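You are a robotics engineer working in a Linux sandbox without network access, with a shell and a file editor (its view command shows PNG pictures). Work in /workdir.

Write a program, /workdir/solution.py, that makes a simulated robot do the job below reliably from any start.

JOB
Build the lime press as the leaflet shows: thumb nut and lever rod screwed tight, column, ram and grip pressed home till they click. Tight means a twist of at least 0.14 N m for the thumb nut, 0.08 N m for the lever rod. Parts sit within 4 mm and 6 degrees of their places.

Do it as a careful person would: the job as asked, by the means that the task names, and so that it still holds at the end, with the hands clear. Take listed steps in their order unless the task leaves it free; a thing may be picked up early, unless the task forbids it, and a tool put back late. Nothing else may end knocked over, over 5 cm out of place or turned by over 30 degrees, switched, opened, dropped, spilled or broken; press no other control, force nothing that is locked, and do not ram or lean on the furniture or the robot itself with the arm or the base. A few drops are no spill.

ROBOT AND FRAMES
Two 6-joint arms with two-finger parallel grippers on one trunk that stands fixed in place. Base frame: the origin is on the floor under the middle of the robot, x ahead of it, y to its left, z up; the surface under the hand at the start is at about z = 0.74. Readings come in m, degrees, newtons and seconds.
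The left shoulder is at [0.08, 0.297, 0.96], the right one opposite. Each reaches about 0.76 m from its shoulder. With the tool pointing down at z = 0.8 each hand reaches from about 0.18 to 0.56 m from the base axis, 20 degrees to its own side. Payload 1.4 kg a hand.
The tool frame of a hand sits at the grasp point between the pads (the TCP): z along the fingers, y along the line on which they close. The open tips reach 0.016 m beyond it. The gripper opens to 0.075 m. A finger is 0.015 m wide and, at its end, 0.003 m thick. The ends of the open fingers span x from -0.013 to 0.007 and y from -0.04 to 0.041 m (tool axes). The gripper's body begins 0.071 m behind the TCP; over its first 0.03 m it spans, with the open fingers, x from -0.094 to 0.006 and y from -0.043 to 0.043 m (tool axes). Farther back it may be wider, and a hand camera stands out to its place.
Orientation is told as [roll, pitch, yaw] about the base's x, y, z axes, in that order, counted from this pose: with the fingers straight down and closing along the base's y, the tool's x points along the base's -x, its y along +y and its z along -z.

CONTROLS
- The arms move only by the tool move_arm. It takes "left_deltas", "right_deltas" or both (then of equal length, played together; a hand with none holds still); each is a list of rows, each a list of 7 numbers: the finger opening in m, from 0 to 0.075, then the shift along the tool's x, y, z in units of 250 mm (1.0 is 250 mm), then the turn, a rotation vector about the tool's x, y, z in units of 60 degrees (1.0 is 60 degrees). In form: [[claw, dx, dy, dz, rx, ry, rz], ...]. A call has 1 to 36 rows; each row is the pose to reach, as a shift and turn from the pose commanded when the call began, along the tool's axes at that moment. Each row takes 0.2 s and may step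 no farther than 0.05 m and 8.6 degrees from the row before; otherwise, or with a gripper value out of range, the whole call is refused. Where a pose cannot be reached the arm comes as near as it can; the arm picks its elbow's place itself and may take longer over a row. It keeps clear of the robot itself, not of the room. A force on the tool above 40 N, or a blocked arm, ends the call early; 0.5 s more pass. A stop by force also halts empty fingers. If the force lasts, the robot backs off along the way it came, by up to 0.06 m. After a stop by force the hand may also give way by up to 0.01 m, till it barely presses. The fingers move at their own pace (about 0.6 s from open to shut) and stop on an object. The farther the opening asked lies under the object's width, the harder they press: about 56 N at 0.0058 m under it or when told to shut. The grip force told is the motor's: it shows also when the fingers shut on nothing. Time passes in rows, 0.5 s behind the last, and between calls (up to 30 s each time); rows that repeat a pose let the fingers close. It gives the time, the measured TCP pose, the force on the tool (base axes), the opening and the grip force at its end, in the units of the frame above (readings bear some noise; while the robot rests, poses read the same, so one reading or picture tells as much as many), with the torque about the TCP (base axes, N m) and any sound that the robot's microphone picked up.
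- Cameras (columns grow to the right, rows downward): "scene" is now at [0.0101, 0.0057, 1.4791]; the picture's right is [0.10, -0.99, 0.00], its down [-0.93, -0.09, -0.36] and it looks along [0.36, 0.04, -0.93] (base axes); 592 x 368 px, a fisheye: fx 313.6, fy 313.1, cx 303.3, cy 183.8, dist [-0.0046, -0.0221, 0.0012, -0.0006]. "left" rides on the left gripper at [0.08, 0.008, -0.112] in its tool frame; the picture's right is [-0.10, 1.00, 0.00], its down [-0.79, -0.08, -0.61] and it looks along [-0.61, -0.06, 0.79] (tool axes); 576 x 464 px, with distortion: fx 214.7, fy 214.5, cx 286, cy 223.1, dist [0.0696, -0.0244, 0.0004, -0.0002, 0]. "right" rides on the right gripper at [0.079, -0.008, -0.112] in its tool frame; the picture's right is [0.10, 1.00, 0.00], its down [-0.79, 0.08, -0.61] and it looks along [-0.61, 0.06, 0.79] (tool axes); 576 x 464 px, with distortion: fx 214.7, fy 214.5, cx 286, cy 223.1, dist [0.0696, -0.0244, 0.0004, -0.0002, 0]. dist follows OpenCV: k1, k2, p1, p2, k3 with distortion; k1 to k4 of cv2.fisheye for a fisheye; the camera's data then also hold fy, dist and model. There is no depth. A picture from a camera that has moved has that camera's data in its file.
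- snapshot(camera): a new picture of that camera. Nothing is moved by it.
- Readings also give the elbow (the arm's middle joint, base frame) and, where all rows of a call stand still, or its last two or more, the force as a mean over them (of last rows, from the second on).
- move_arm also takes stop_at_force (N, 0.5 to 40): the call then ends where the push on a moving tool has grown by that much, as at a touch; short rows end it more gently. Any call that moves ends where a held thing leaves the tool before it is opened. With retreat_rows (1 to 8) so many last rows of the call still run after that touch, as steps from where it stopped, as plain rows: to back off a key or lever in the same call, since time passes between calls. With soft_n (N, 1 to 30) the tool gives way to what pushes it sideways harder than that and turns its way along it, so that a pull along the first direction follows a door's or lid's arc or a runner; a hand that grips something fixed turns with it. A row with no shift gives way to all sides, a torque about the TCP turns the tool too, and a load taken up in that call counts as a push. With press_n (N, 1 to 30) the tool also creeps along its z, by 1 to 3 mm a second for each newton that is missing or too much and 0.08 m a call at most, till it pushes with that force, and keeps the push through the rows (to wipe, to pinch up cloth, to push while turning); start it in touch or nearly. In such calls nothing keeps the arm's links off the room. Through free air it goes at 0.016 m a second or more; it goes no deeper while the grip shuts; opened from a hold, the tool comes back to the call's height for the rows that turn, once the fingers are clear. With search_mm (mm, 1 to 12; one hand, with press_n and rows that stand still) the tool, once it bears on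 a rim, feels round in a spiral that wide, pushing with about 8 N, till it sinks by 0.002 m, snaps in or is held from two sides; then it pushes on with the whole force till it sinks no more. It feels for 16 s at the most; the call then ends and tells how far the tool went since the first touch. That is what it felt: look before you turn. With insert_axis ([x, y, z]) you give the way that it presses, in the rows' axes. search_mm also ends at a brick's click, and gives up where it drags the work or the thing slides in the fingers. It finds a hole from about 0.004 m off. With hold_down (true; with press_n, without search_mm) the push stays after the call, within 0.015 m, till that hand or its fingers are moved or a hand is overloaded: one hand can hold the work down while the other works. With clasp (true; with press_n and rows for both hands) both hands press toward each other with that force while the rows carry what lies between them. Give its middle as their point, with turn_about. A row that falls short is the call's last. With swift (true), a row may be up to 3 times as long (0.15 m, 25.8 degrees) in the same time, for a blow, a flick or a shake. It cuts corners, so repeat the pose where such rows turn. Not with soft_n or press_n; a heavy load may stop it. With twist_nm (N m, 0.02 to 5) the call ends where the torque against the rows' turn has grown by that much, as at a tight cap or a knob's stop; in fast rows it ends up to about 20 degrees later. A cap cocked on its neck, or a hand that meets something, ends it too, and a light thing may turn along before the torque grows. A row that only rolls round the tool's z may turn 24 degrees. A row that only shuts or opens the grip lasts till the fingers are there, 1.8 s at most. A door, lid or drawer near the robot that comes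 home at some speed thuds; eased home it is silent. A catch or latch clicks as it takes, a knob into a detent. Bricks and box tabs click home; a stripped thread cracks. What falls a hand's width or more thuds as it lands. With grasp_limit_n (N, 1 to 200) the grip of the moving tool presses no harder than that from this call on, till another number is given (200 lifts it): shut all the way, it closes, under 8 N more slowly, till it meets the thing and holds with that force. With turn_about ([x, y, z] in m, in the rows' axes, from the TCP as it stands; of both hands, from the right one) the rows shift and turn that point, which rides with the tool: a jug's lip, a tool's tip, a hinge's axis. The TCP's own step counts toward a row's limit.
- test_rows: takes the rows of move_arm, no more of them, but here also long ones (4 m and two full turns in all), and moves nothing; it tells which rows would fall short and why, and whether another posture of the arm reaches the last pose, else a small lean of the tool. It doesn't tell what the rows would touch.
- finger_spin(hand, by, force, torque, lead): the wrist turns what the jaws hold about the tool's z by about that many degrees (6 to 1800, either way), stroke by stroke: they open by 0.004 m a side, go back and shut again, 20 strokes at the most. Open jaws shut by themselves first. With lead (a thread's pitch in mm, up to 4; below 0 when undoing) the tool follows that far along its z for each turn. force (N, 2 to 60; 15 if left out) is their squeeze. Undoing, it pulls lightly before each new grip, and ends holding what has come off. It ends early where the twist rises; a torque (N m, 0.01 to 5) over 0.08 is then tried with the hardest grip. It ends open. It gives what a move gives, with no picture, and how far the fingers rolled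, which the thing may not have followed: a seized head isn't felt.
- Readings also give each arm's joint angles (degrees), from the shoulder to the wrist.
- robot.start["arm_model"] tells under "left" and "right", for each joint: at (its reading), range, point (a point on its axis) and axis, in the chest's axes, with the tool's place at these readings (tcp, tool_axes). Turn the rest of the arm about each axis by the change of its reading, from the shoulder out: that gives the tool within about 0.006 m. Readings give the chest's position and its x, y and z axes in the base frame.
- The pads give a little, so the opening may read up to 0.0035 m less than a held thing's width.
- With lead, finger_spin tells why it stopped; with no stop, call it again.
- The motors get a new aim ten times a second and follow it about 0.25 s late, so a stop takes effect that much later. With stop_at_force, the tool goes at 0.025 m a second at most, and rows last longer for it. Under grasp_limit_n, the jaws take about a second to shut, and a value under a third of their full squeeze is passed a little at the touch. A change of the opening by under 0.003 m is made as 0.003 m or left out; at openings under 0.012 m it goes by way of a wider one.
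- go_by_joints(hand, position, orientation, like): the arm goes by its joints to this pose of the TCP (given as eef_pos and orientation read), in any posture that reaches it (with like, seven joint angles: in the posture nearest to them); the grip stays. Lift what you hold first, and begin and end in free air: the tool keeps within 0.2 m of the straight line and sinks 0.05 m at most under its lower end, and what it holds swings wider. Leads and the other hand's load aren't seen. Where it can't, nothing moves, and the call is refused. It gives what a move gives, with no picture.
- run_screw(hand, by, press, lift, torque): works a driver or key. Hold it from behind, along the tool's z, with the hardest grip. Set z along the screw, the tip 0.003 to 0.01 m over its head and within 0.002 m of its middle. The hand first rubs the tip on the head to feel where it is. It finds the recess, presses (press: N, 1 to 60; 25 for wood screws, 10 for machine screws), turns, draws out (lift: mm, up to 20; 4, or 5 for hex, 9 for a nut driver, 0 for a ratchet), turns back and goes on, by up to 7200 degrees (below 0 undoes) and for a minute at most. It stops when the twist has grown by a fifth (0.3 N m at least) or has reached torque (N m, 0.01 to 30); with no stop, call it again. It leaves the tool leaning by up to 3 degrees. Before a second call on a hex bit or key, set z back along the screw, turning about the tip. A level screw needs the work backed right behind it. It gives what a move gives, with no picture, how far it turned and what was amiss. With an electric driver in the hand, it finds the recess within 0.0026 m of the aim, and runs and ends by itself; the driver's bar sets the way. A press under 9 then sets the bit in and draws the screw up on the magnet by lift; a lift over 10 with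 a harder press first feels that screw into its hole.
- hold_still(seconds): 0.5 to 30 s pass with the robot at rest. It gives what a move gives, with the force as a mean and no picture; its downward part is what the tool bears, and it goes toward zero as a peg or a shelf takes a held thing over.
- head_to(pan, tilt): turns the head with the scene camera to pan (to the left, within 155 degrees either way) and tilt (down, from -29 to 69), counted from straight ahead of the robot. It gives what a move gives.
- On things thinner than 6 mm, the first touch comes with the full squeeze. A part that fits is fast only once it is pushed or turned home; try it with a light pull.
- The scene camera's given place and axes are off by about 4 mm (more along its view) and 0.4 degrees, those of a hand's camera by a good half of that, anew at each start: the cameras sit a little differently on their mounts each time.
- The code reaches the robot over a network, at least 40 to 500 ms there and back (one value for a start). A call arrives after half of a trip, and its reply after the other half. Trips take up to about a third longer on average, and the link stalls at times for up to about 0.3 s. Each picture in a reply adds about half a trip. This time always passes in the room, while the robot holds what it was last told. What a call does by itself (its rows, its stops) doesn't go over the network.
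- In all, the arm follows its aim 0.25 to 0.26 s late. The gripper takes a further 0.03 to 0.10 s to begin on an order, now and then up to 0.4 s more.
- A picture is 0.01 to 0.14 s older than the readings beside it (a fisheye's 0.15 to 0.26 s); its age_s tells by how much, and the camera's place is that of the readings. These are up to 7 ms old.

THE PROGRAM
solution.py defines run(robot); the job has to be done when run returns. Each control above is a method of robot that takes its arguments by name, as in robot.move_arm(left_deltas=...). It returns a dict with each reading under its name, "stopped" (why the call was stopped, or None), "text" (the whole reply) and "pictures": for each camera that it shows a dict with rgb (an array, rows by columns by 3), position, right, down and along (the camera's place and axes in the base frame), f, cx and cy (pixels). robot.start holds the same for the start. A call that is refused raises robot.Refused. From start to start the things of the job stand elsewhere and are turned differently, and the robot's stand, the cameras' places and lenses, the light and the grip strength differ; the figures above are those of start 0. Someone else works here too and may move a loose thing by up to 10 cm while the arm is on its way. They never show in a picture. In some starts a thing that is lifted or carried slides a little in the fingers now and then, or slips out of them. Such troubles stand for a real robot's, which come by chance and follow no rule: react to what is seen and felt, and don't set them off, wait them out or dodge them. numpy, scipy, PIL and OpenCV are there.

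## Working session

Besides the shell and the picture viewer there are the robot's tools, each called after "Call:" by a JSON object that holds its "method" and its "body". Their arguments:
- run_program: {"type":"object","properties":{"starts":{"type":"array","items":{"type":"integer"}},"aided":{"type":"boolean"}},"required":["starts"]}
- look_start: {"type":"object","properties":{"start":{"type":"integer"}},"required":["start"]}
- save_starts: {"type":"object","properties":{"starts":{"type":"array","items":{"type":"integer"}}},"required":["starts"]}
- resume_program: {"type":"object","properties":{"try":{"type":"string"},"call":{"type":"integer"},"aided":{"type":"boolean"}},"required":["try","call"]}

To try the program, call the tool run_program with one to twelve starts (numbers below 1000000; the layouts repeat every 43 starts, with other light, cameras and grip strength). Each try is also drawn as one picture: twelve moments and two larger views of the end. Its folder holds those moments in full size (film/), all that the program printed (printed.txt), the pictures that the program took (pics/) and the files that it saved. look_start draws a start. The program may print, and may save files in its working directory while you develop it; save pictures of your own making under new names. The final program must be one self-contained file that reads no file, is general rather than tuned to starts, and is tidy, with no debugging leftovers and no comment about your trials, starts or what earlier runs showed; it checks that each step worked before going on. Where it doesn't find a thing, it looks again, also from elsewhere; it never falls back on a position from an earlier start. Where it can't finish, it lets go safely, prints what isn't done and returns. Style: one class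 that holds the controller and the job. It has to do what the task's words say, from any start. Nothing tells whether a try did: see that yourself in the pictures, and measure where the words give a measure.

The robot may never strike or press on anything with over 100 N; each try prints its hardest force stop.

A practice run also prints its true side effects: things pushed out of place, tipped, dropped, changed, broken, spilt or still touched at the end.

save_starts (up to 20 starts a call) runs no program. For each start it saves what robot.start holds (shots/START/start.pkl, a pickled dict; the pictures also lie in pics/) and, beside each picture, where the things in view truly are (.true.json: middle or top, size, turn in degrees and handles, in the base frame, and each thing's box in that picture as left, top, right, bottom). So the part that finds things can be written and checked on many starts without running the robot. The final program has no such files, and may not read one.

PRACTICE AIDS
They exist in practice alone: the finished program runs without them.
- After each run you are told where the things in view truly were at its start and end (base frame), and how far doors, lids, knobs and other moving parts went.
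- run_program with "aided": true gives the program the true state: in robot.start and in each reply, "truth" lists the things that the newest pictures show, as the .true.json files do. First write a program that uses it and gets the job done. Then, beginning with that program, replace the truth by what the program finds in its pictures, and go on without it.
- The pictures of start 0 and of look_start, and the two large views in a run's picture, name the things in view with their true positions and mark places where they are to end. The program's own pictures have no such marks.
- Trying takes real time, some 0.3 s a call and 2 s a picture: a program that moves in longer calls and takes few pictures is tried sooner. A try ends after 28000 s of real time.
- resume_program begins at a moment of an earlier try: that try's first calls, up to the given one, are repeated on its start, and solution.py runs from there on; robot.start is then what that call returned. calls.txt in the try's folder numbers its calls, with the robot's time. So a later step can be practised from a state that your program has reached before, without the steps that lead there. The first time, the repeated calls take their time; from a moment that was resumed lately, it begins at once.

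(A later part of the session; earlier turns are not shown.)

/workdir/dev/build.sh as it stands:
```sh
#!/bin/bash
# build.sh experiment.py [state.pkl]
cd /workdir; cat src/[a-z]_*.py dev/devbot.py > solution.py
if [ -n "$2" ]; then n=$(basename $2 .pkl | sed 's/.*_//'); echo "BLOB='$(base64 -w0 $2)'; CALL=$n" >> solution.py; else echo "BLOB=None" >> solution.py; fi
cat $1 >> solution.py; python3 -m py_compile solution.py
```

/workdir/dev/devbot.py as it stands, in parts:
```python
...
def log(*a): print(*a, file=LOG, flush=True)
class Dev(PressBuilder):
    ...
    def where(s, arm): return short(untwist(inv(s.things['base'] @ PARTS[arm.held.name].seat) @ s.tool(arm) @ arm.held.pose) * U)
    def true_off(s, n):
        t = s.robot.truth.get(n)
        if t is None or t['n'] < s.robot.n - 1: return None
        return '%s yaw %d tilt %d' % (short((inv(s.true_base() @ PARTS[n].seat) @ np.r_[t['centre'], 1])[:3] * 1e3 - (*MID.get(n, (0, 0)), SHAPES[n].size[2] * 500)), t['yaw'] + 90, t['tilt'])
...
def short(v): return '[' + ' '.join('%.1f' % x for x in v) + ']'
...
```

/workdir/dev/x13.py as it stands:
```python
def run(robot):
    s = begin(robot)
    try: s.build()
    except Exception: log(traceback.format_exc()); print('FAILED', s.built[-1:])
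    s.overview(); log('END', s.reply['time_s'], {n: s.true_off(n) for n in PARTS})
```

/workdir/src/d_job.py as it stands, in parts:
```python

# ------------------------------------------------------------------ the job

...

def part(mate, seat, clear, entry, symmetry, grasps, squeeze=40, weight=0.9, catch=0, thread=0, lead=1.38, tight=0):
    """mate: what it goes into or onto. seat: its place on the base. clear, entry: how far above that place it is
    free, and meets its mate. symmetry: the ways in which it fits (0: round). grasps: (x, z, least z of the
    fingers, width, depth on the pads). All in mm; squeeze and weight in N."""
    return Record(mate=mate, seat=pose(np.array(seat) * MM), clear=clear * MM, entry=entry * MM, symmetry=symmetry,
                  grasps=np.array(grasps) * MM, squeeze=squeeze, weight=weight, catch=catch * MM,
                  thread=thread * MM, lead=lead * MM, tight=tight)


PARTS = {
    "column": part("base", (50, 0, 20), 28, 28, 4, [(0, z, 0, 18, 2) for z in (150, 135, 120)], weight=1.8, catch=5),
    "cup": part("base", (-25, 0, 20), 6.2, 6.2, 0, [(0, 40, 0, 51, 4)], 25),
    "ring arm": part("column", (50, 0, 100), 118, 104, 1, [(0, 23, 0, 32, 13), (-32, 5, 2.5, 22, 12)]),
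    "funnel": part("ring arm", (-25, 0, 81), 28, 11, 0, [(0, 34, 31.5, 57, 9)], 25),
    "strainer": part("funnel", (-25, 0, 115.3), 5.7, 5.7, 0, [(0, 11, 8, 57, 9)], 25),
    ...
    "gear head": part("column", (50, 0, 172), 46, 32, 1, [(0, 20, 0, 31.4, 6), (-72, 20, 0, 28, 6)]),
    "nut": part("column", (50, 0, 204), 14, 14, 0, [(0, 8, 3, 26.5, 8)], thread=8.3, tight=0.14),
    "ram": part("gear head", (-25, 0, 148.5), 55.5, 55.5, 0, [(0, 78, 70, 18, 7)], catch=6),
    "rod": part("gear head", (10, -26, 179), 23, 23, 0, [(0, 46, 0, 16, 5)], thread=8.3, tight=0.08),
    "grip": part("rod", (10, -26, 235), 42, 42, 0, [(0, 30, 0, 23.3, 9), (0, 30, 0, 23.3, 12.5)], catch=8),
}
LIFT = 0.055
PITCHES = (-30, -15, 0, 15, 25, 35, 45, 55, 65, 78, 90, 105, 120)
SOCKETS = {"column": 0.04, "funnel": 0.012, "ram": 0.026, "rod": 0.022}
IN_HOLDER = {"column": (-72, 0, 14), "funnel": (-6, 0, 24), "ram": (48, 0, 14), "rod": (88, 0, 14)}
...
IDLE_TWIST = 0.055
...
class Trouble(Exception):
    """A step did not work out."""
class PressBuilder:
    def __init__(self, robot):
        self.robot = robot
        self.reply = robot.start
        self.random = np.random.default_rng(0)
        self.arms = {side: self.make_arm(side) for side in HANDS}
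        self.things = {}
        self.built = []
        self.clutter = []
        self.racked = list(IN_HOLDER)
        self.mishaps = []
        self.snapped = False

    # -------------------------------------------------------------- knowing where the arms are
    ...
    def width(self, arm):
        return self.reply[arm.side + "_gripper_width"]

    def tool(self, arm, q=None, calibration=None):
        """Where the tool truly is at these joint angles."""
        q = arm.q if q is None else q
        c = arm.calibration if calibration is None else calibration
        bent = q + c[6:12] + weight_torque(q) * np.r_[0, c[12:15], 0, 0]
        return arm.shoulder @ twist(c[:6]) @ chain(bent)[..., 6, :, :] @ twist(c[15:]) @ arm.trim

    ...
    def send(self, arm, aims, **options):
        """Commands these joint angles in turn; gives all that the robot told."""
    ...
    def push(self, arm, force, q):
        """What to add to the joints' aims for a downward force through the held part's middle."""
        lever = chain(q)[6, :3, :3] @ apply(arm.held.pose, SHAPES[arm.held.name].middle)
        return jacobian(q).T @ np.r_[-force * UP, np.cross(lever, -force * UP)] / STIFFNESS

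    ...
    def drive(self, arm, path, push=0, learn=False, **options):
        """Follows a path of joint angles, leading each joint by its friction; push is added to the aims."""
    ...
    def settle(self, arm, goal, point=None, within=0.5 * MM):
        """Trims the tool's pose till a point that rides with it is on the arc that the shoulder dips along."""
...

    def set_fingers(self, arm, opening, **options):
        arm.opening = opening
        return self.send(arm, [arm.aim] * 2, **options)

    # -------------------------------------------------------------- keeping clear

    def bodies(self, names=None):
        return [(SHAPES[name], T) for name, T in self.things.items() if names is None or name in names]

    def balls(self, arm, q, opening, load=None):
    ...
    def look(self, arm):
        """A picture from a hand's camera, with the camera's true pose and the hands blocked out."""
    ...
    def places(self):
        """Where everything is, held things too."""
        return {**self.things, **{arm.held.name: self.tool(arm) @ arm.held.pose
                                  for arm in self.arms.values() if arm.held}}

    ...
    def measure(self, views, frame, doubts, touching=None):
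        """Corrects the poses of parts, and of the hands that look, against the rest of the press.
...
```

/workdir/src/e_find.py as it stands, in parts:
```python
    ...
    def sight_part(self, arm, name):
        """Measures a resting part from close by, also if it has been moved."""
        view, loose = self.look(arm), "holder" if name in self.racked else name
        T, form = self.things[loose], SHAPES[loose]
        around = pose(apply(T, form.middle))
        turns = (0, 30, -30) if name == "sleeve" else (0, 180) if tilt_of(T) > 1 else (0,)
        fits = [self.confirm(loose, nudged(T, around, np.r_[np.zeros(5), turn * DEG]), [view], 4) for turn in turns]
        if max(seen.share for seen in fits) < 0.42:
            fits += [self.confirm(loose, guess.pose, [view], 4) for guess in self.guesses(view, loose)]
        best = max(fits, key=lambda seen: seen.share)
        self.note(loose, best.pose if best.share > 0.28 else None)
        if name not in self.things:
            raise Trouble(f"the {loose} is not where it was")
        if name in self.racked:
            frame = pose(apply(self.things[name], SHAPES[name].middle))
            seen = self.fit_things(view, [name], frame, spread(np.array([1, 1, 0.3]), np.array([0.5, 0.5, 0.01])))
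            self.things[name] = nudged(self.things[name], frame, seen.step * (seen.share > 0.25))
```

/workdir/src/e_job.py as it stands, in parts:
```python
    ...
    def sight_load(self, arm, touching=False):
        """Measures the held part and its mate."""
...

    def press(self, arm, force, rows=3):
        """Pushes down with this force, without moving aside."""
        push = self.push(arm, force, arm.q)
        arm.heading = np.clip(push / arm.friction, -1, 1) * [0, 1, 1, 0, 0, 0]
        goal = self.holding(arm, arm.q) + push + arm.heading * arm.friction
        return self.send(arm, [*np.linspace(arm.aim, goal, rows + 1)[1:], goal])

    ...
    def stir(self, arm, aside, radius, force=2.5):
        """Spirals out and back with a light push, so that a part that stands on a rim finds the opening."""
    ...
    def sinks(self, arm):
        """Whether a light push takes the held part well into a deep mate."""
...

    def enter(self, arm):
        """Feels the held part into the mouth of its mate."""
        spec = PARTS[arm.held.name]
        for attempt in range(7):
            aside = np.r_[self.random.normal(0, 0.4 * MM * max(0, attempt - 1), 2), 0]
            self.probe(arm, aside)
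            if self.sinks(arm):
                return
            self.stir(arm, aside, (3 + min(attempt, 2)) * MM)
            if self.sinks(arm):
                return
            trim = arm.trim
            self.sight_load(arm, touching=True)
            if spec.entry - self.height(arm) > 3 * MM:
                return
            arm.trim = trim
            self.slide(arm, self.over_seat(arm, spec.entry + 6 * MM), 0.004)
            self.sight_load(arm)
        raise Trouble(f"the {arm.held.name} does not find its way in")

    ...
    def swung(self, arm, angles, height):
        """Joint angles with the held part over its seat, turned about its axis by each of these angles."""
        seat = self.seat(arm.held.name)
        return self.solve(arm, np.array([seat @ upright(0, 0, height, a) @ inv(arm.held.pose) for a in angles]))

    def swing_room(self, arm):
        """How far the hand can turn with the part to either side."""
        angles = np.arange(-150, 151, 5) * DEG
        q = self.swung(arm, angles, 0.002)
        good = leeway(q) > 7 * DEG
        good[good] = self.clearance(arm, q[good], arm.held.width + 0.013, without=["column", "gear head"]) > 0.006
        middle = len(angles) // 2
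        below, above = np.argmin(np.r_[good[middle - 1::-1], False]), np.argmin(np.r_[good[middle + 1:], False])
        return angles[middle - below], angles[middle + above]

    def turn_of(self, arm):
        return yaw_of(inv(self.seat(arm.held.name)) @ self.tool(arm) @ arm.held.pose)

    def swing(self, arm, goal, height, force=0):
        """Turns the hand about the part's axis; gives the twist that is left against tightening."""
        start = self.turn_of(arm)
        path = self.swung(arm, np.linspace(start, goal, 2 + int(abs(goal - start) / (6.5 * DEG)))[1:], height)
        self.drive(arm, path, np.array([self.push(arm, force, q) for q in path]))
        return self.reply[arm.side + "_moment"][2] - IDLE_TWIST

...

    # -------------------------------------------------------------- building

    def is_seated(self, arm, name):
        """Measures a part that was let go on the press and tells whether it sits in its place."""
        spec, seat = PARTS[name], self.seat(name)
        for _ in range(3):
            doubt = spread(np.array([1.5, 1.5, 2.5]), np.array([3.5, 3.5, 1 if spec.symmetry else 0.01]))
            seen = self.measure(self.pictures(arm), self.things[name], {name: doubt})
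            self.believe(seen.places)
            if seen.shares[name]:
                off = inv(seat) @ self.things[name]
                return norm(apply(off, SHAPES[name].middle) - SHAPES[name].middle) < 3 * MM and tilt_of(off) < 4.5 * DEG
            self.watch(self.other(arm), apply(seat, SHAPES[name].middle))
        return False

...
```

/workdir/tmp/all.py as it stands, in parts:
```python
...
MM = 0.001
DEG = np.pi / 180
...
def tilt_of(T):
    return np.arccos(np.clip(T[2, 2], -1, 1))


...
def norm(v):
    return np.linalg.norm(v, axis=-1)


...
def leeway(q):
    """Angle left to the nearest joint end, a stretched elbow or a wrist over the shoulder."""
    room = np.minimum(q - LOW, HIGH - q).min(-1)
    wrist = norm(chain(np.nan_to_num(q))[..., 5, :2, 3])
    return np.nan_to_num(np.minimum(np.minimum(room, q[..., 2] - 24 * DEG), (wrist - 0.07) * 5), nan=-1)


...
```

```bash
cd /workdir && export OMP_NUM_THREADS=1 OPENBLAS_NUM_THREADS=1 && python3 - <<'E'
def sub(p,old,new):
    s=open(p).read(); assert s.count(old)==1,(p,old,s.count(old)); open(p,'w').write(s.replace(old,new))
def between(p,a,b,new):
    s=open(p).read(); i=s.index(a); j=s.index(b,i); open(p,'w').write(s[:i]+new+s[j:])
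d='src/d_job.py'; e='src/e_job.py'; f='src/e_find.py'
sub(d,'catch=0, thread=0, lead=1.38, tight=0):','catch=0, thread=0, tight=0):')
sub(d,'thread=thread * MM, lead=lead * MM, tight=tight)','thread=thread * MM, tight=tight)')
sub(d,'(50, 0, 204), 14, 14, 0, [(0, 8, 3, 26.5, 8)], thread=8.3','(50, 0, 204.3), 14, 14, 0, [(0, 8, 4, 26.5, 8)], thread=7.5')
sub(d,'(-25, 0, 148.5), 55.5, 55.5, 0, [(0, 78, 70, 18, 7)], catch=6','(-25, 0, 146), 58, 58, 0, [(0, 78, 70, 18, 7)], catch=5')
sub(d,'(10, -26, 179), 23, 23, 0, [(0, 46, 0, 16, 5)], thread=8.3','(10, -26, 184.3), 18, 18, 0, [(0, 46, 0, 16, 5)], thread=2.5')
sub(d,'(10, -26, 235), 42, 42','(10, -26, 240.3), 42, 42')
sub(d,'LIFT = 0.055\n','LIFT = 0.055\nLEAD = 1.25 * MM / (2 * np.pi)\n')
sub(d,'        self.mishaps = []\n','        self.mishaps = []\n        self.unscrewed = {name: spec.thread for name, spec in PARTS.items()}\n')
between(d,'    def set_fingers(','    # ----------','''    def set_fingers(self, arm, opening, **options):
        """Opens the fingers, or shuts them till they press."""
        arm.opening = opening
        for _ in range(3):
            self.send(arm, [arm.aim] * 2, **options)
            if abs(self.width(arm) - opening) < 3 * MM or not opening and self.reply[arm.side + "_gripper_force"] > 15:
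                break

''')
between(e,'    def swing(self','    # -------------------------------------------------------------- building','''    def swing(self, arm, goal, force=0):
        """Turns the hand about the part's axis; gives the twist that it feels against tightening."""
        start, height = self.turn_of(arm), max(0, self.unscrewed[arm.held.name])
        path = self.swung(arm, np.linspace(start, goal, 2 + int(abs(goal - start) / (6 * DEG)))[1:], height)
        self.drive(arm, path, np.array([self.push(arm, force, q) for q in path]))
        return self.reply[arm.side + "_moment"][2]

    def regrip(self, arm, angle, squeeze):
        """Lets go of a screw, turns back and takes it anew."""
        self.set_fingers(arm, arm.held.width + 0.014)
        self.swing(arm, angle)
        goal = self.tool(arm, self.swung(arm, [angle], max(0, self.unscrewed[arm.held.name]))[0])
        if norm(self.tool(arm)[:3, 3] - goal[:3, 3]) > 2 * MM:
            bias = arm.bias.copy()
            self.settle(arm, goal, within=1.2 * MM)
            arm.bias = bias
        self.set_fingers(arm, 0.0, grasp_limit_n=squeeze)
        if abs(self.width(arm) - arm.held.width) > 3.5 * MM:
            raise Trouble(f"the fingers lost the {arm.held.name}")

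    def wind(self, arm, goal):
        """Turns the gripped screw on, with a light push till its thread has taken; gives the twist felt."""
        name, start = arm.held.name, self.turn_of(arm)
        felt = self.swing(arm, goal, 1.5 * (PARTS[name].thread - self.unscrewed[name] < LEAD * np.pi))
        self.unscrewed[name] -= LEAD * (start - self.turn_of(arm))
        return felt

    def screw(self, arm):
        """Runs the entered part down its thread stroke by stroke, near the end in small steps, till it is tight."""
        name, spec = arm.held.name, PARTS[arm.held.name]
        low, high = self.swing_room(arm)
        idle, felt = [IDLE_TWIST] * 3, [0, 0]
        while self.unscrewed[name] > -6 * np.pi * LEAD:
            near = self.unscrewed[name] < LEAD * (high - low + 70 * DEG)
            if self.turn_of(arm) < low + 3 * DEG:
                self.regrip(arm, high, 200 if near else 25)
            rising = felt[-1] > 0.07
            step = 3 * DEG if rising else 8 * DEG if self.unscrewed[name] < LEAD * (high - low + 50 * DEG) else np.pi
            felt.append(self.wind(arm, max(low, self.turn_of(arm) - step)) - np.median(idle))
            if not rising and felt[-1] < 0.07:
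                idle.append(felt[-1] + np.median(idle))
            if min(felt[-2:]) > spec.tight + 0.1:
                return
        raise Trouble(f"the {name} does not get tight")

''')
sub(e,"        good = leeway(q) > 7 * DEG\n","        good = leeway(q) > 8 * DEG\n")
sub(e,"np.arange(-150, 151, 5) * DEG","np.arange(-70, 71, 5) * DEG")
sub(e,"arm.held.width + 0.013, without","arm.held.width + 0.014, without")
# enter: look before stirring
sub(e,'''            self.stir(arm, aside, (3 + min(attempt, 2)) * MM)
            if self.sinks(arm):
                return
            trim = arm.trim
            self.sight_load(arm, touching=True)
            if spec.entry - self.height(arm) > 3 * MM:
                return
            arm.trim = trim
''','''            if spec.entry < 0.012 and self.has_entered(arm):
                return
            self.stir(arm, aside, (3 + min(attempt, 2)) * MM)
            if self.sinks(arm) or self.has_entered(arm):
                return
''')
sub(e,'''    def enter(self, arm):''','''    def has_entered(self, arm):
        """Whether a look shows the held part inside the mouth of its mate."""
        trim = arm.trim
        self.sight_load(arm, touching=True)
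        entered = PARTS[arm.held.name].entry - self.height(arm) > 3 * MM
        arm.trim = arm.trim if entered else trim
        return entered

    def enter(self, arm):''')
sub(e,"< 3 * MM and tilt_of(off) < 4.5 * DEG","< 4 * MM and tilt_of(off) < 7 * DEG")
sub(f,"best.pose if best.share > 0.28 else None","best.pose if best.share > 0.33 else None")
v='dev/devbot.py'
between(v,'    def swing(','    def press(','''    def wind(s, arm, goal):
        m = super().wind(arm, goal)
        if s.robot.truth: s.keep, k = False, s.keep; s.look(arm); s.keep = k
        log('   swing %.0f h %.2f' % (goal / DEG, s.unscrewed[arm.held.name] * 1e3), s.where(arm), 'M %.2f' % m, s.reply[arm.side + '_contact_force'], 'w', s.width(arm), s.true_off(arm.held.name))
        return m
    def regrip(s, arm, angle, squeeze):
        super().regrip(arm, angle, squeeze)
        if s.robot.truth and s.random.random() < 0.25:
            v = s.look(arm); r = s.measure([v], s.things['gear head'], {}, arm); log('   swing regrip hand error', s.where(arm), short((r.places[arm.side] - s.tool(arm))[:3, 3] * 1e3))
    overtighten = 0
    def screw(s, arm):
        super().screw(arm); log('   swing tight'); low, high = s.swing_room(arm)
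        for k in range(s.overtighten):
            if s.turn_of(arm) < low + 3 * DEG: s.regrip(arm, 0, 200)
            s.wind(arm, s.turn_of(arm) - 3 * DEG)
''')
E
cat > dev/x15.py <<'E'
Dev.overtighten = 14
E
cat dev/x13.py >> dev/x15.py; dev/build.sh dev/x15.py
```

```text
(no output)
```

Call:
{"method": "run_program", "body": {"starts": [9,12,13,14,16,17], "aided": true}}

```text
start 9: the program ran to its end; ended at 1452 s after 793 calls; force stops 0; side effects: none; picture: runs/027_start9/film.png
truly, at the start (base frame, m): juice cup middle [0.337, 0.306, 0.767], turned 97.0 degrees; ring arm middle [0.661, 0.398, 0.757], turned -176.0 degrees; funnel middle [0.593, -0.088, 0.784], turned -80.0 degrees; strainer cone middle [0.314, 0.178, 0.752], turned 149.0 degrees; pressing dome middle [0.372, 0.002, 0.76], turned -154.0 degrees; spacer sleeve middle [0.386, -0.073, 0.759], turned 10.0 degrees; gear head middle [0.485, 0.358, 0.756], turned -31.0 degrees; square column middle [0.581, -0.023, 0.853], turned -80.0 degrees; thumb nut middle [0.286, -0.054, 0.749], turned -93.0 degrees; ram middle [0.603, -0.141, 0.797], turned -80.0 degrees; lever rod middle [0.61, -0.18, 0.803], turned -80.0 degrees; lever grip middle [0.531, -0.119, 0.752], turned 129.0 degrees; press base middle [0.495, 0.13, 0.764], turned -90.0 degrees
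truly, at the end (base frame, m): juice cup middle [0.469, 0.13, 0.787], turned 21.0 degrees; ring arm middle [0.499, 0.131, 0.856], turned -90.0 degrees; funnel middle [0.471, 0.131, 0.841], turned -46.0 degrees; strainer cone middle [0.471, 0.131, 0.867], turned 75.0 degrees; pressing dome middle [0.471, 0.131, 0.878], turned -140.0 degrees; gear head middle [0.509, 0.12, 0.927], turned -90.0 degrees; square column middle [0.545, 0.13, 0.859], turned 0.0 degrees; thumb nut middle [0.545, 0.13, 0.953], turned 41.0 degrees; ram middle [0.47, 0.131, 0.929], turned -15.0 degrees; lever rod middle [0.504, 0.103, 0.972], turned -90.0 degrees; lever grip middle [0.503, 0.103, 1.007], turned -132.0 degrees

start 12: the program ran to its end; ended at 1314 s after 785 calls; force stops 0; side effects: lp grip is still touched; picture: runs/027_start12/film.png
truly, at the start (base frame, m): juice cup middle [0.227, 0.141, 0.767], turned -70.0 degrees; ring arm middle [0.606, 0.369, 0.757], turned 80.0 degrees; funnel middle [0.457, -0.151, 0.784], turned -88.0 degrees; strainer cone middle [0.264, 0.351, 0.752], turned 83.0 degrees; pressing dome middle [0.351, -0.209, 0.76], turned 128.0 degrees; spacer sleeve middle [0.468, 0.296, 0.759], turned 96.0 degrees; gear head middle [0.34, 0.483, 0.756], turned -178.0 degrees; square column middle [0.456, -0.085, 0.853], turned -88.0 degrees; thumb nut middle [0.536, 0.143, 0.749], turned -96.0 degrees; ram middle [0.459, -0.205, 0.797], turned -88.0 degrees; lever rod middle [0.46, -0.245, 0.803], turned -88.0 degrees; lever grip middle [0.358, -0.038, 0.752], turned -101.0 degrees; parts holder middle [0.458, -0.157, 0.767], turned -88.0 degrees; crank middle [0.449, 0.718, 0.762], turned -82.0 degrees; press base middle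 [0.395, 0.13, 0.764], turned -90.0 degrees; steel comb middle [0.549, 0.703, 0.781], turned -90.0 degrees
truly, at the end (base frame, m): juice cup middle [0.37, 0.131, 0.787], turned -131.0 degrees; ring arm middle [0.399, 0.13, 0.856], turned -90.0 degrees; funnel middle [0.37, 0.131, 0.841], turned -46.0 degrees; strainer cone middle [0.37, 0.131, 0.867], turned 128.0 degrees; spacer sleeve middle [0.445, 0.13, 0.893], turned 90.0 degrees; gear head middle [0.409, 0.12, 0.927], turned -90.0 degrees; thumb nut middle [0.445, 0.13, 0.953], turned -13.0 degrees; ram middle [0.37, 0.13, 0.929], turned 0.0 degrees; lever rod middle [0.404, 0.104, 0.973], turned 47.0 degrees; lever grip middle [0.297, 0.09, 0.854], turned 160.0 degrees; press base middle [0.395, 0.13, 0.764], turned -90.0 degrees; parts holder middle [0.457, -0.157, 0.767], turned -88.0 degrees; crank middle [0.449, 0.718, 0.762], turned -82.0 degrees; leaflet middle [0.707, 0.068, 0.873], turned -92.0 degrees
Trouble: the right arm fell short: stopped in row 20 (right hand): the arm was blocked (forearm on something outside); the commanded pose is now the measured one
Trouble: the right arm fell short: a pose was out of reach
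Trouble: the right arm cannot reach that far
Trouble: the right arm cannot reach that far
Trouble: the right arm cannot reach that far
Trouble: the right arm cannot reach that far
FAILED ['rod']

start 13: the program ran to its end; ended at 825 s after 421 calls; force stops 1, the hardest at 77 N; side effects: none; picture: runs/027_start13/film.png
truly, at the start (base frame, m): juice cup middle [0.447, 0.161, 0.767], turned 158.0 degrees; ring arm middle [0.469, 0.295, 0.757], turned 8.0 degrees; funnel middle [0.457, -0.277, 0.784], turned -89.0 degrees; strainer cone middle [0.219, 0.205, 0.752], turned 53.0 degrees; pressing dome middle [0.612, -0.348, 0.76], turned 115.0 degrees; spacer sleeve middle [0.298, 0.163, 0.759], turned 43.0 degrees; gear head middle [0.221, 0.059, 0.756], turned -78.0 degrees; square column middle [0.456, -0.211, 0.853], turned -89.0 degrees; thumb nut middle [0.299, -0.177, 0.749], turned 127.0 degrees; ram middle [0.459, -0.331, 0.797], turned -89.0 degrees; lever rod middle [0.46, -0.371, 0.803], turned -89.0 degrees; lever grip middle [0.605, -0.229, 0.752], turned -105.0 degrees; press base middle [0.395, -0.02, 0.764], turned -90.0 degrees; parts holder middle [0.458, -0.283, 0.767], turned -89.0 degrees
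truly, at the end (base frame, m): juice cup middle [0.369, -0.019, 0.787], turned 99.0 degrees; ring arm middle [0.399, -0.019, 0.856], turned -90.0 degrees; funnel middle [0.37, -0.019, 0.841], turned -164.0 degrees; strainer cone middle [0.368, -0.019, 0.867], turned -158.0 degrees; pressing dome middle [0.367, -0.019, 0.878], turned 162.0 degrees; spacer sleeve middle [0.445, -0.02, 0.894], turned -88.0 degrees; gear head middle [0.383, -0.249, 0.767], turned -75.0 degrees; square column middle [0.445, -0.02, 0.859], turned -90.0 degrees; thumb nut middle [0.299, -0.177, 0.749], turned 127.0 degrees; ram middle [0.459, -0.331, 0.797], turned -88.0 degrees; lever rod middle [0.46, -0.371, 0.803], turned -88.0 degrees; lever grip middle [0.605, -0.229, 0.752], turned -105.0 degrees; crank middle [0.449, 0.568, 0.762], turned -82.0 degrees; bearing block middle [0.45, 0.675, 0.752], turned -84.0 degrees; bearing block middle [0.45, 0.73, 0.752], turned -96.0 degrees; steel comb middle [0.549, 0.553, 0.781], turned -90.0 degrees
Trouble: the right arm fell short: stopped in row 1 (right hand): the force on the tool passed its limit at 77 N (the readings are from after the stop); the commanded pose is now the measured one
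Trouble: the gear head does not sit in its place
Trouble: the gear head is not where it was
Trouble: neither hand can bring the gear head to its place
Trouble: neither hand can bring the gear head to its place
Trouble: neither hand can bring the gear head to its place
FAILED ['sleeve']

start 14: the program ran to its end; ended at 1511 s after 852 calls; force stops 0; side effects: none; picture: runs/027_start14/film.png
truly, at the start (base frame, m): juice cup middle [0.383, 0.01, 0.767], turned 85.0 degrees; ring arm middle [0.508, 0.434, 0.757], turned -97.0 degrees; funnel middle [0.553, -0.081, 0.784], turned -85.0 degrees; strainer cone middle [0.299, 0.281, 0.752], turned -165.0 degrees; pressing dome middle [0.377, -0.197, 0.76], turned 71.0 degrees; spacer sleeve middle [0.289, 0.21, 0.759], turned -76.0 degrees; gear head middle [0.435, 0.307, 0.756], turned -179.0 degrees; square column middle [0.547, -0.015, 0.853], turned -85.0 degrees; thumb nut middle [0.617, 0.242, 0.749], turned 106.0 degrees; ram middle [0.558, -0.135, 0.797], turned -85.0 degrees; lever rod middle [0.562, -0.175, 0.803], turned -85.0 degrees; lever grip middle [0.41, -0.116, 0.752], turned 11.0 degrees; press base middle [0.495, 0.13, 0.764], turned -90.0 degrees
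truly, at the end (base frame, m): juice cup middle [0.469, 0.13, 0.787], turned 70.0 degrees; ring arm middle [0.499, 0.13, 0.856], turned -90.0 degrees; funnel middle [0.47, 0.131, 0.841], turned 15.0 degrees; strainer cone middle [0.47, 0.131, 0.867], turned -105.0 degrees; pressing dome middle [0.471, 0.13, 0.878], turned 146.0 degrees; gear head middle [0.509, 0.119, 0.927], turned -90.0 degrees; square column middle [0.545, 0.13, 0.859], turned -90.0 degrees; thumb nut middle [0.545, 0.13, 0.953], turned 108.0 degrees; ram middle [0.469, 0.13, 0.929], turned 3.0 degrees; lever rod middle [0.503, 0.103, 0.972], turned -106.0 degrees; lever grip middle [0.502, 0.103, 1.006], turned -166.0 degrees
Trouble: the fingers missed the strainer

start 16: the program ran to its end; ended at 501 s after 195 calls; force stops 0; side effects: none; picture: runs/027_start16/film.png
truly, at the start (base frame, m): juice cup middle [0.22, -0.124, 0.767], turned -19.0 degrees; ring arm middle [0.485, 0.151, 0.757], turned -112.0 degrees; funnel middle [0.427, -0.238, 0.784], turned -78.0 degrees; strainer cone middle [0.23, 0.307, 0.752], turned 21.0 degrees; pressing dome middle [0.587, -0.271, 0.76], turned -168.0 degrees; spacer sleeve middle [0.367, 0.219, 0.759], turned 52.0 degrees; gear head middle [0.266, 0.103, 0.756], turned 107.0 degrees; square column middle [0.413, -0.174, 0.853], turned -78.0 degrees; thumb nut middle [0.225, 0.028, 0.749], turned -164.0 degrees; ram middle [0.439, -0.291, 0.797], turned -78.0 degrees; lever rod middle [0.447, -0.33, 0.803], turned -78.0 degrees; lever grip middle [0.31, -0.198, 0.752], turned 79.0 degrees; press base middle [0.395, -0.02, 0.764], turned -90.0 degrees; parts holder middle [0.428, -0.244, 0.767], turned -78.0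 degrees; leaflet middle [0.719, 0.011, 0.873], turned -79.0 degrees
truly, at the end (base frame, m): juice cup middle [0.369, -0.02, 0.787], turned 161.0 degrees; ring arm middle [0.399, -0.02, 0.856], turned -89.0 degrees; funnel middle [0.37, -0.021, 0.841], turned -150.0 degrees; strainer cone middle [0.23, 0.307, 0.752], turned 21.0 degrees; pressing dome middle [0.587, -0.271, 0.76], turned -168.0 degrees; spacer sleeve middle [0.367, 0.219, 0.759], turned 52.0 degrees; gear head middle [0.266, 0.103, 0.756], turned 107.0 degrees; square column middle [0.445, -0.02, 0.859], turned -89.0 degrees; thumb nut middle [0.225, 0.028, 0.749], turned -164.0 degrees; ram middle [0.439, -0.291, 0.797], turned -78.0 degrees; lever rod middle [0.447, -0.33, 0.803], turned -78.0 degrees; lever grip middle [0.31, -0.198, 0.752], turned 79.0 degrees; crank middle [0.449, 0.568, 0.762], turned -82.0 degrees; bearing block middle [0.45, 0.675, 0.752], turned -84.0 degrees; bearing block middle [0.45, 0.73, 0.752], turned -96.0 degrees; steel comb middle [0.549, 0.553, 0.781], turned -90.0 degrees
Trouble: the funnel does not sit in its place
Trouble: the funnel is not where it was
Trouble: neither hand can bring the funnel to its place
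Trouble: neither hand can bring the funnel to its place
Trouble: neither hand can bring the funnel to its place
Trouble: neither hand can bring the funnel to its place
FAILED ['ring arm']

start 17: the program ran to its end; ended at 781 s after 351 calls; force stops 0; side effects: none; picture: runs/027_start17/film.png
truly, at the start (base frame, m): juice cup middle [0.265, 0.018, 0.767], turned 76.0 degrees; ring arm middle [0.302, 0.205, 0.757], turned 45.0 degrees; funnel middle [0.496, -0.257, 0.784], turned -90.0 degrees; strainer cone middle [0.272, -0.146, 0.752], turned 86.0 degrees; pressing dome middle [0.258, -0.319, 0.76], turned 135.0 degrees; spacer sleeve middle [0.582, -0.013, 0.759], turned -98.0 degrees; gear head middle [0.463, 0.182, 0.756], turned 163.0 degrees; square column middle [0.496, -0.191, 0.853], turned -90.0 degrees; thumb nut middle [0.346, -0.177, 0.749], turned -18.0 degrees; ram middle [0.496, -0.311, 0.797], turned -90.0 degrees; lever rod middle [0.497, -0.351, 0.803], turned -90.0 degrees; lever grip middle [0.394, -0.31, 0.752], turned 48.0 degrees; press base middle [0.445, -0.02, 0.764], turned -90.0 degrees; parts holder middle [0.496, -0.263, 0.767], turned -90.0 degrees
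truly, at the end (base frame, m): juice cup middle [0.445, 0.011, 0.787], turned -81.0 degrees; ring arm middle [0.472, 0.0, 0.856], turned -112.0 degrees; funnel middle [0.445, 0.011, 0.841], turned 144.0 degrees; strainer cone middle [0.444, 0.012, 0.867], turned -25.0 degrees; pressing dome middle [0.443, 0.014, 0.877], turned 35.0 degrees; spacer sleeve middle [0.515, -0.017, 0.894], turned 160.0 degrees; gear head middle [0.43, -0.138, 0.773], turned 153.0 degrees; square column middle [0.515, -0.017, 0.859], turned -112.0 degrees; thumb nut middle [0.346, -0.177, 0.749], turned -18.0 degrees; ram middle [0.497, -0.312, 0.797], turned -90.0 degrees; lever rod middle [0.497, -0.352, 0.803], turned -90.0 degrees; lever grip middle [0.394, -0.31, 0.752], turned 48.0 degrees; crank middle [0.499, 0.568, 0.762], turned -82.0 degrees; bearing block middle [0.5, 0.675, 0.752], turned -84.0 degrees; bearing block middle [0.5, 0.73, 0.752], turned -96.0 degrees
Trouble: the gear head does not sit in its place
Trouble: the gear head is not where it was
Trouble: neither hand can bring the gear head to its place
Trouble: neither hand can bring the gear head to its place
Trouble: neither hand can bring the gear head to its place
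Trouble: neither hand can bring the gear head to its place
FAILED ['sleeve']
```

```bash
cd /workdir; for k in 13 17; do echo "#### $k"; grep -A40 "state sleeve " runs/027_start$k/log.txt | grep -v "^==" | cut -c1-210 | head -32; done; echo "#### 16";  grep -A40 "state ring arm " runs/027_start16/log.txt | grep -v "^==" | cut -c1-210 | head -18
```

```text
#### 13
--- gear head  left (0, -15, 0) score 4.2 stop [281.4 216.9 740.0 -0.0 -0.0 72.5] cpu 1.6 t 593.8
   part 309 gear head error [-0.1 -0.5 -0.0] -> [-1.9 -1.0 -0.0] gear head~0.67
--- gear head  right (1, 25, 0) score 5.7 stop None cpu 0.1 t 634.8
   part 325 gear head error [0.7 -1.6 0.0] -> [-0.2 1.5 0.0] gear head~0.51
   HOLD 337 gear head slid [-2.7 -0.7 -0.6 -0.5 24.1 1.8] error [0.9 0.9 5.2] 30 ge15/164 ge12/163 ge12/168 ge64/152 ge22/228 ge21/235
   HOLD 339 gear head slid [0.0 0.0 -0.0 0.0 0.0 0.0] error [0.5 0.8 4.4] 30 ge64/153 ge65/155 ge65/155 ge65/153 ge24/195 ge25/226
--- gear head  right (1, 25, 0) score 5.7 stop None cpu 0.0 t 678.1
   part 346 gear head error [-1.2 0.4 0.0] -> [-0.1 1.6 0.0] gear head~0.50
   >> 358 ['stopped in row 1 (right hand): the force on the tool passed its limit at 77 N (the readings are from after the stop); the commanded pose is now the measured one']
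!!! trouble 359 the right arm fell short: stopped in row 1 (right hand): the force on the tool passed its limit at 77 N (the readings are from after the stop); the commanded pose is now the measured one
--- gear head  right (1, 25, 0) score 4.9 stop None cpu 0.1 t 697.8
   part 362 gear head error [-5.1 9.6 0.0] -> [0.3 2.3 0.0] gear head~0.49
--- gear head  right (1, 25, 0) score 4.9 stop None cpu 0.1 t 699.7
   part 364 gear head error [0.3 2.3 0.0] -> [0.7 2.0 0.0] gear head~0.50
   HOLD 374 gear head slid [0.0 0.0 0.0 0.0 0.0 0.0] error [5.4 8.9 21.6] 34 ge9/178 ge29/135 ge13/181 ge30/208 ge21/244
   HOLD 376 gear head slid [0.0 0.0 0.0 0.0 0.0 0.0] error [21.7 -1.2 27.1] 54 ge27/165 ge28/151 ge31/195 ge30/198 ge28/232
   HOLD 380 gear head slid [0.0 0.0 0.0 0.0 0.0 0.0] error [20.7 -1.1 28.0] 53 ge26/180 ge29/152 ge27/192 ge27/202 ge28/226
   load 380  est [-3.5 -2.4 52.0 -0.1 1.0 -0.6] true [-23.0 0.0 25.0] yaw 0 tilt 53 P40/415 ge26/179 P53/318 ge8/243
   probe 392 [-9.2 3.2 30.0 0.3 1.6 0.5] F [-5.5, -1.5, 2.0] w 0.0276
   press 3.5 393 [-19.7 -0.3 9.2 -1.3 5.1 0.8] F [-0.4, 0.9, -0.9] w 0.0273
   lowered 396 [-15.3 -3.6 -0.7 0.1 3.3 0.0] F [-5.3, -2.9, 8.6] w 0.0276 [-28.0 -2.0 -15.0] yaw -1 tilt 39
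   seated gear head False [-14.6 -5.6 1.2 3.5 7.9 1.5] true [-23.0 -5.0 -22.0] yaw -3 tilt 51 P36/261 ge21/282 P44/310 ge25/309 P42/339 ge15/255 P44/311 ge27/312 P40/346 ge15/250
!!! trouble 407 the gear head does not sit in its place
--- gear head  left (1, 45, 0) score 5.3 stop None cpu 0.0 t 755.9
   part 410 gear head error [10.6 -2.9 27.4] -> None gear head~0.28 gear head~0.22 gear head~0.23 gear head~0.26
!!! trouble 410 the gear head is not where it was
   search gear head 410 {'name': 'gear head', 'centre': [0.386, -0.036, 0.906], 'size': [0.054, 0.104, 0.032], 'yaw': -93.0, 'tilt': 51, 'foot_top_z': [0.852, 0.961], 'n': 410}
   found [0.8 -2.0 -0.8] tilt 90 {'name': 'gear head', 'centre': [0.383, -0.249, 0.767], 'size': [0.054, 0.104, 0.032], 'yaw': -75.0, 'tilt': 90, 'foot_top_z': [0.739, 0.795], 'n': 420}
!!! trouble 420 neither hand can bring the gear head to its place
!!! trouble 420 neither hand can bring the gear head to its place
!!! trouble 420 neither hand can bring the gear head to its place
Traceback (most recent call last):
#### 17
--- gear head  left (1, 25, 0) score 4.4 stop None cpu 0.1 t 610.0
   part 297 gear head error [-0.3 1.2 -0.0] -> [-1.5 1.9 -0.0] gear head~0.56
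   HOLD 304 gear head slid [-0.0 0.0 0.0 0.0 0.0 0.0] error [-1.7 -6.9 21.4] 32 ge24/153 ge30/142 ge23/183 ge33/179 ge26/218 ge22/262
   HOLD 306 gear head slid [0.0 0.0 0.0 0.0 0.0 0.0] error [5.6 -4.9 22.7] 34 ge25/149 ge26/157 ge27/213 ge25/209 ge24/243 ge26/246
   HOLD 310 gear head slid [0.0 0.0 0.0 0.0 0.0 0.0] error [7.0 -5.7 23.4] 35 ge28/165 ge27/161 ge22/188 ge28/176 ge25/230 ge24/247
   load 310  est [-3.8 17.1 53.1 4.5 -0.8 -0.4] true [-12.0 22.0 26.0] yaw 3 tilt 35 P41/430 ge28/165 P41/438 ge14/291
   probe 322 [-1.6 7.7 22.7 2.0 0.7 0.1] F [-0.8, 2.7, -1.9] w 0.0296
   lowered 323 [-10.2 -8.9 -8.1 -0.1 2.2 -2.1] F [3.7, -3.9, 1.2] w 0.0277 [-14.0 -6.0 -29.0] yaw 2 tilt 28
   >> 325 ['heard: thud']
   seated gear head False [-13.2 -7.7 -2.2 -10.3 -0.9 -2.6] true [-29.0 -107.0 -155.0] yaw 243 tilt 90 P17/386 ge19/312 P12/344 ge11/337 P16/387 ge19/312 P12/443 ge34/264
!!! trouble 331 the gear head does not sit in its place
--- gear head  right (1, 35, 0) score 4.9 stop None cpu 0.0 t 679.7
   part 334 gear head error [14.5 103.8 153.8] -> None gear head~0.25 gear head~0.25 gear head~0.29 gear head~0.30 gear head~0.12 gear head~0.27 gear head~0.21
!!! trouble 334 the gear head is not where it was
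   search gear head 334 {'name': 'gear head', 'centre': [0.43, -0.138, 0.773], 'size': [0.054, 0.104, 0.032], 'yaw': 153.0, 'tilt': 90, 'foot_top_z': [0.734, 0.812], 'n': 334}
   found [2.3 -0.1 -6.8] tilt 90 {'name': 'gear head', 'centre': [0.43, -0.138, 0.773], 'size': [0.054, 0.104, 0.032], 'yaw': 153.0, 'tilt': 90, 'foot_top_z': [0.734, 0.812], 'n': 350}
!!! trouble 350 neither hand can bring the gear head to its place
!!! trouble 350 neither hand can bring the gear head to its place
!!! trouble 350 neither hand can bring the gear head to its place
!!! trouble 350 neither hand can bring the gear head to its place
Traceback (most recent call last):
  File "solution.py", line 1997, in run
    try: s.build()
         ~~~~~~~^^
  File "solution.py", line 1857, in build
    self.persist(self.install, name)
    ~~~~~~~~~~~~^^^^^^^^^^^^^^^^^^^^
  File "solution.py", line 1835, in persist
    return step(*arguments)
  File "solution.py", line 1989, in install
    super().install(name); s.save(name)
    ~~~~~~~~~~~~~~~^^^^^^
#### 16
--- funnel  right (0, 25, 0) score 4.6 stop None cpu 0.3 t 356.6
   part 151 funnel error [0.2 0.7 -0.0] -> [-0.9 0.8 0.2] holder~0.41 holder~0.21 holder~0.26 fu42/131
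   load 167  est [-1.4 -0.5 39.3 0.9 1.5 0.5] true [0.0 0.0 40.0] yaw -59 tilt 2 P54/454 fu51/140 ri54/202 P47/336 fu44/191 ri44/378
   probe 172 [1.4 -1.0 9.8 0.0 -0.9 0.5] F [-1.6, -2.7, 1.7] w 0.0557
   HOLD 174 funnel slid [7.5 -0.0 7.4 -0.5 -0.8 0.3] error [-3.7 -1.8 -10.2] 2 fu43/138 fu45/138 fu42/137 fu52/125
   load 174 touch est [0.6 -1.0 -1.7 0.8 -1.7 0.5] true [2.0 0.0 10.0] yaw -59 tilt 2 P58/434 fu52/125 ri45/219 P46/343 fu31/104 ri45/266
   lowered 174 [0.6 -1.0 -1.7 0.8 -1.7 0.5] F [-1.6, -2.7, 1.7] w 0.0557 [2.0 0.0 10.0] yaw -59 tilt 2
   seated funnel False [-0.5 -1.6 0.5 1.5 -12.9 0.4] true [0.0 -1.0 0.0] yaw -60 tilt 1 P49/385 fu36/146 P44/487 fu25/172
!!! trouble 179 the funnel does not sit in its place
--- funnel  left (0, 25, 0) score 3.7 stop None cpu 0.4 t 411.6
   part 182 funnel error [-4.9 -1.2 -0.0] -> [133.0 -18.4 -81.0] funnel~0.34 funnel~0.35
--- funnel  right (0, 55, 0) score 2.9 stop None cpu 0.3 t 426.0
   part 185 funnel error [133.0 -18.4 -81.0] -> None funnel~0.11 funnel~0.20
!!! trouble 185 the funnel is not where it was
   search funnel 186 {'name': 'funnel', 'centre': [0.37, -0.021, 0.841], 'size': [0.058, 0.058, 0.04], 'yaw': -150.0, 'tilt': 1, 'foot_top_z': [0.82, 0.862], 'n': 186}
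   found [-24.8 -339.6 -81.0] tilt 180 {'name': 'funnel', 'centre': [0.37, -0.021, 0.841], 'size': [0.058, 0.058, 0.04], 'yaw': -150.0, 'tilt': 1, 'foot_top_z': [0.82, 0.862], 'n': 194}
!!! trouble 194 neither hand can bring the funnel to its place
!!! trouble 194 neither hand can bring the funnel to its place
```

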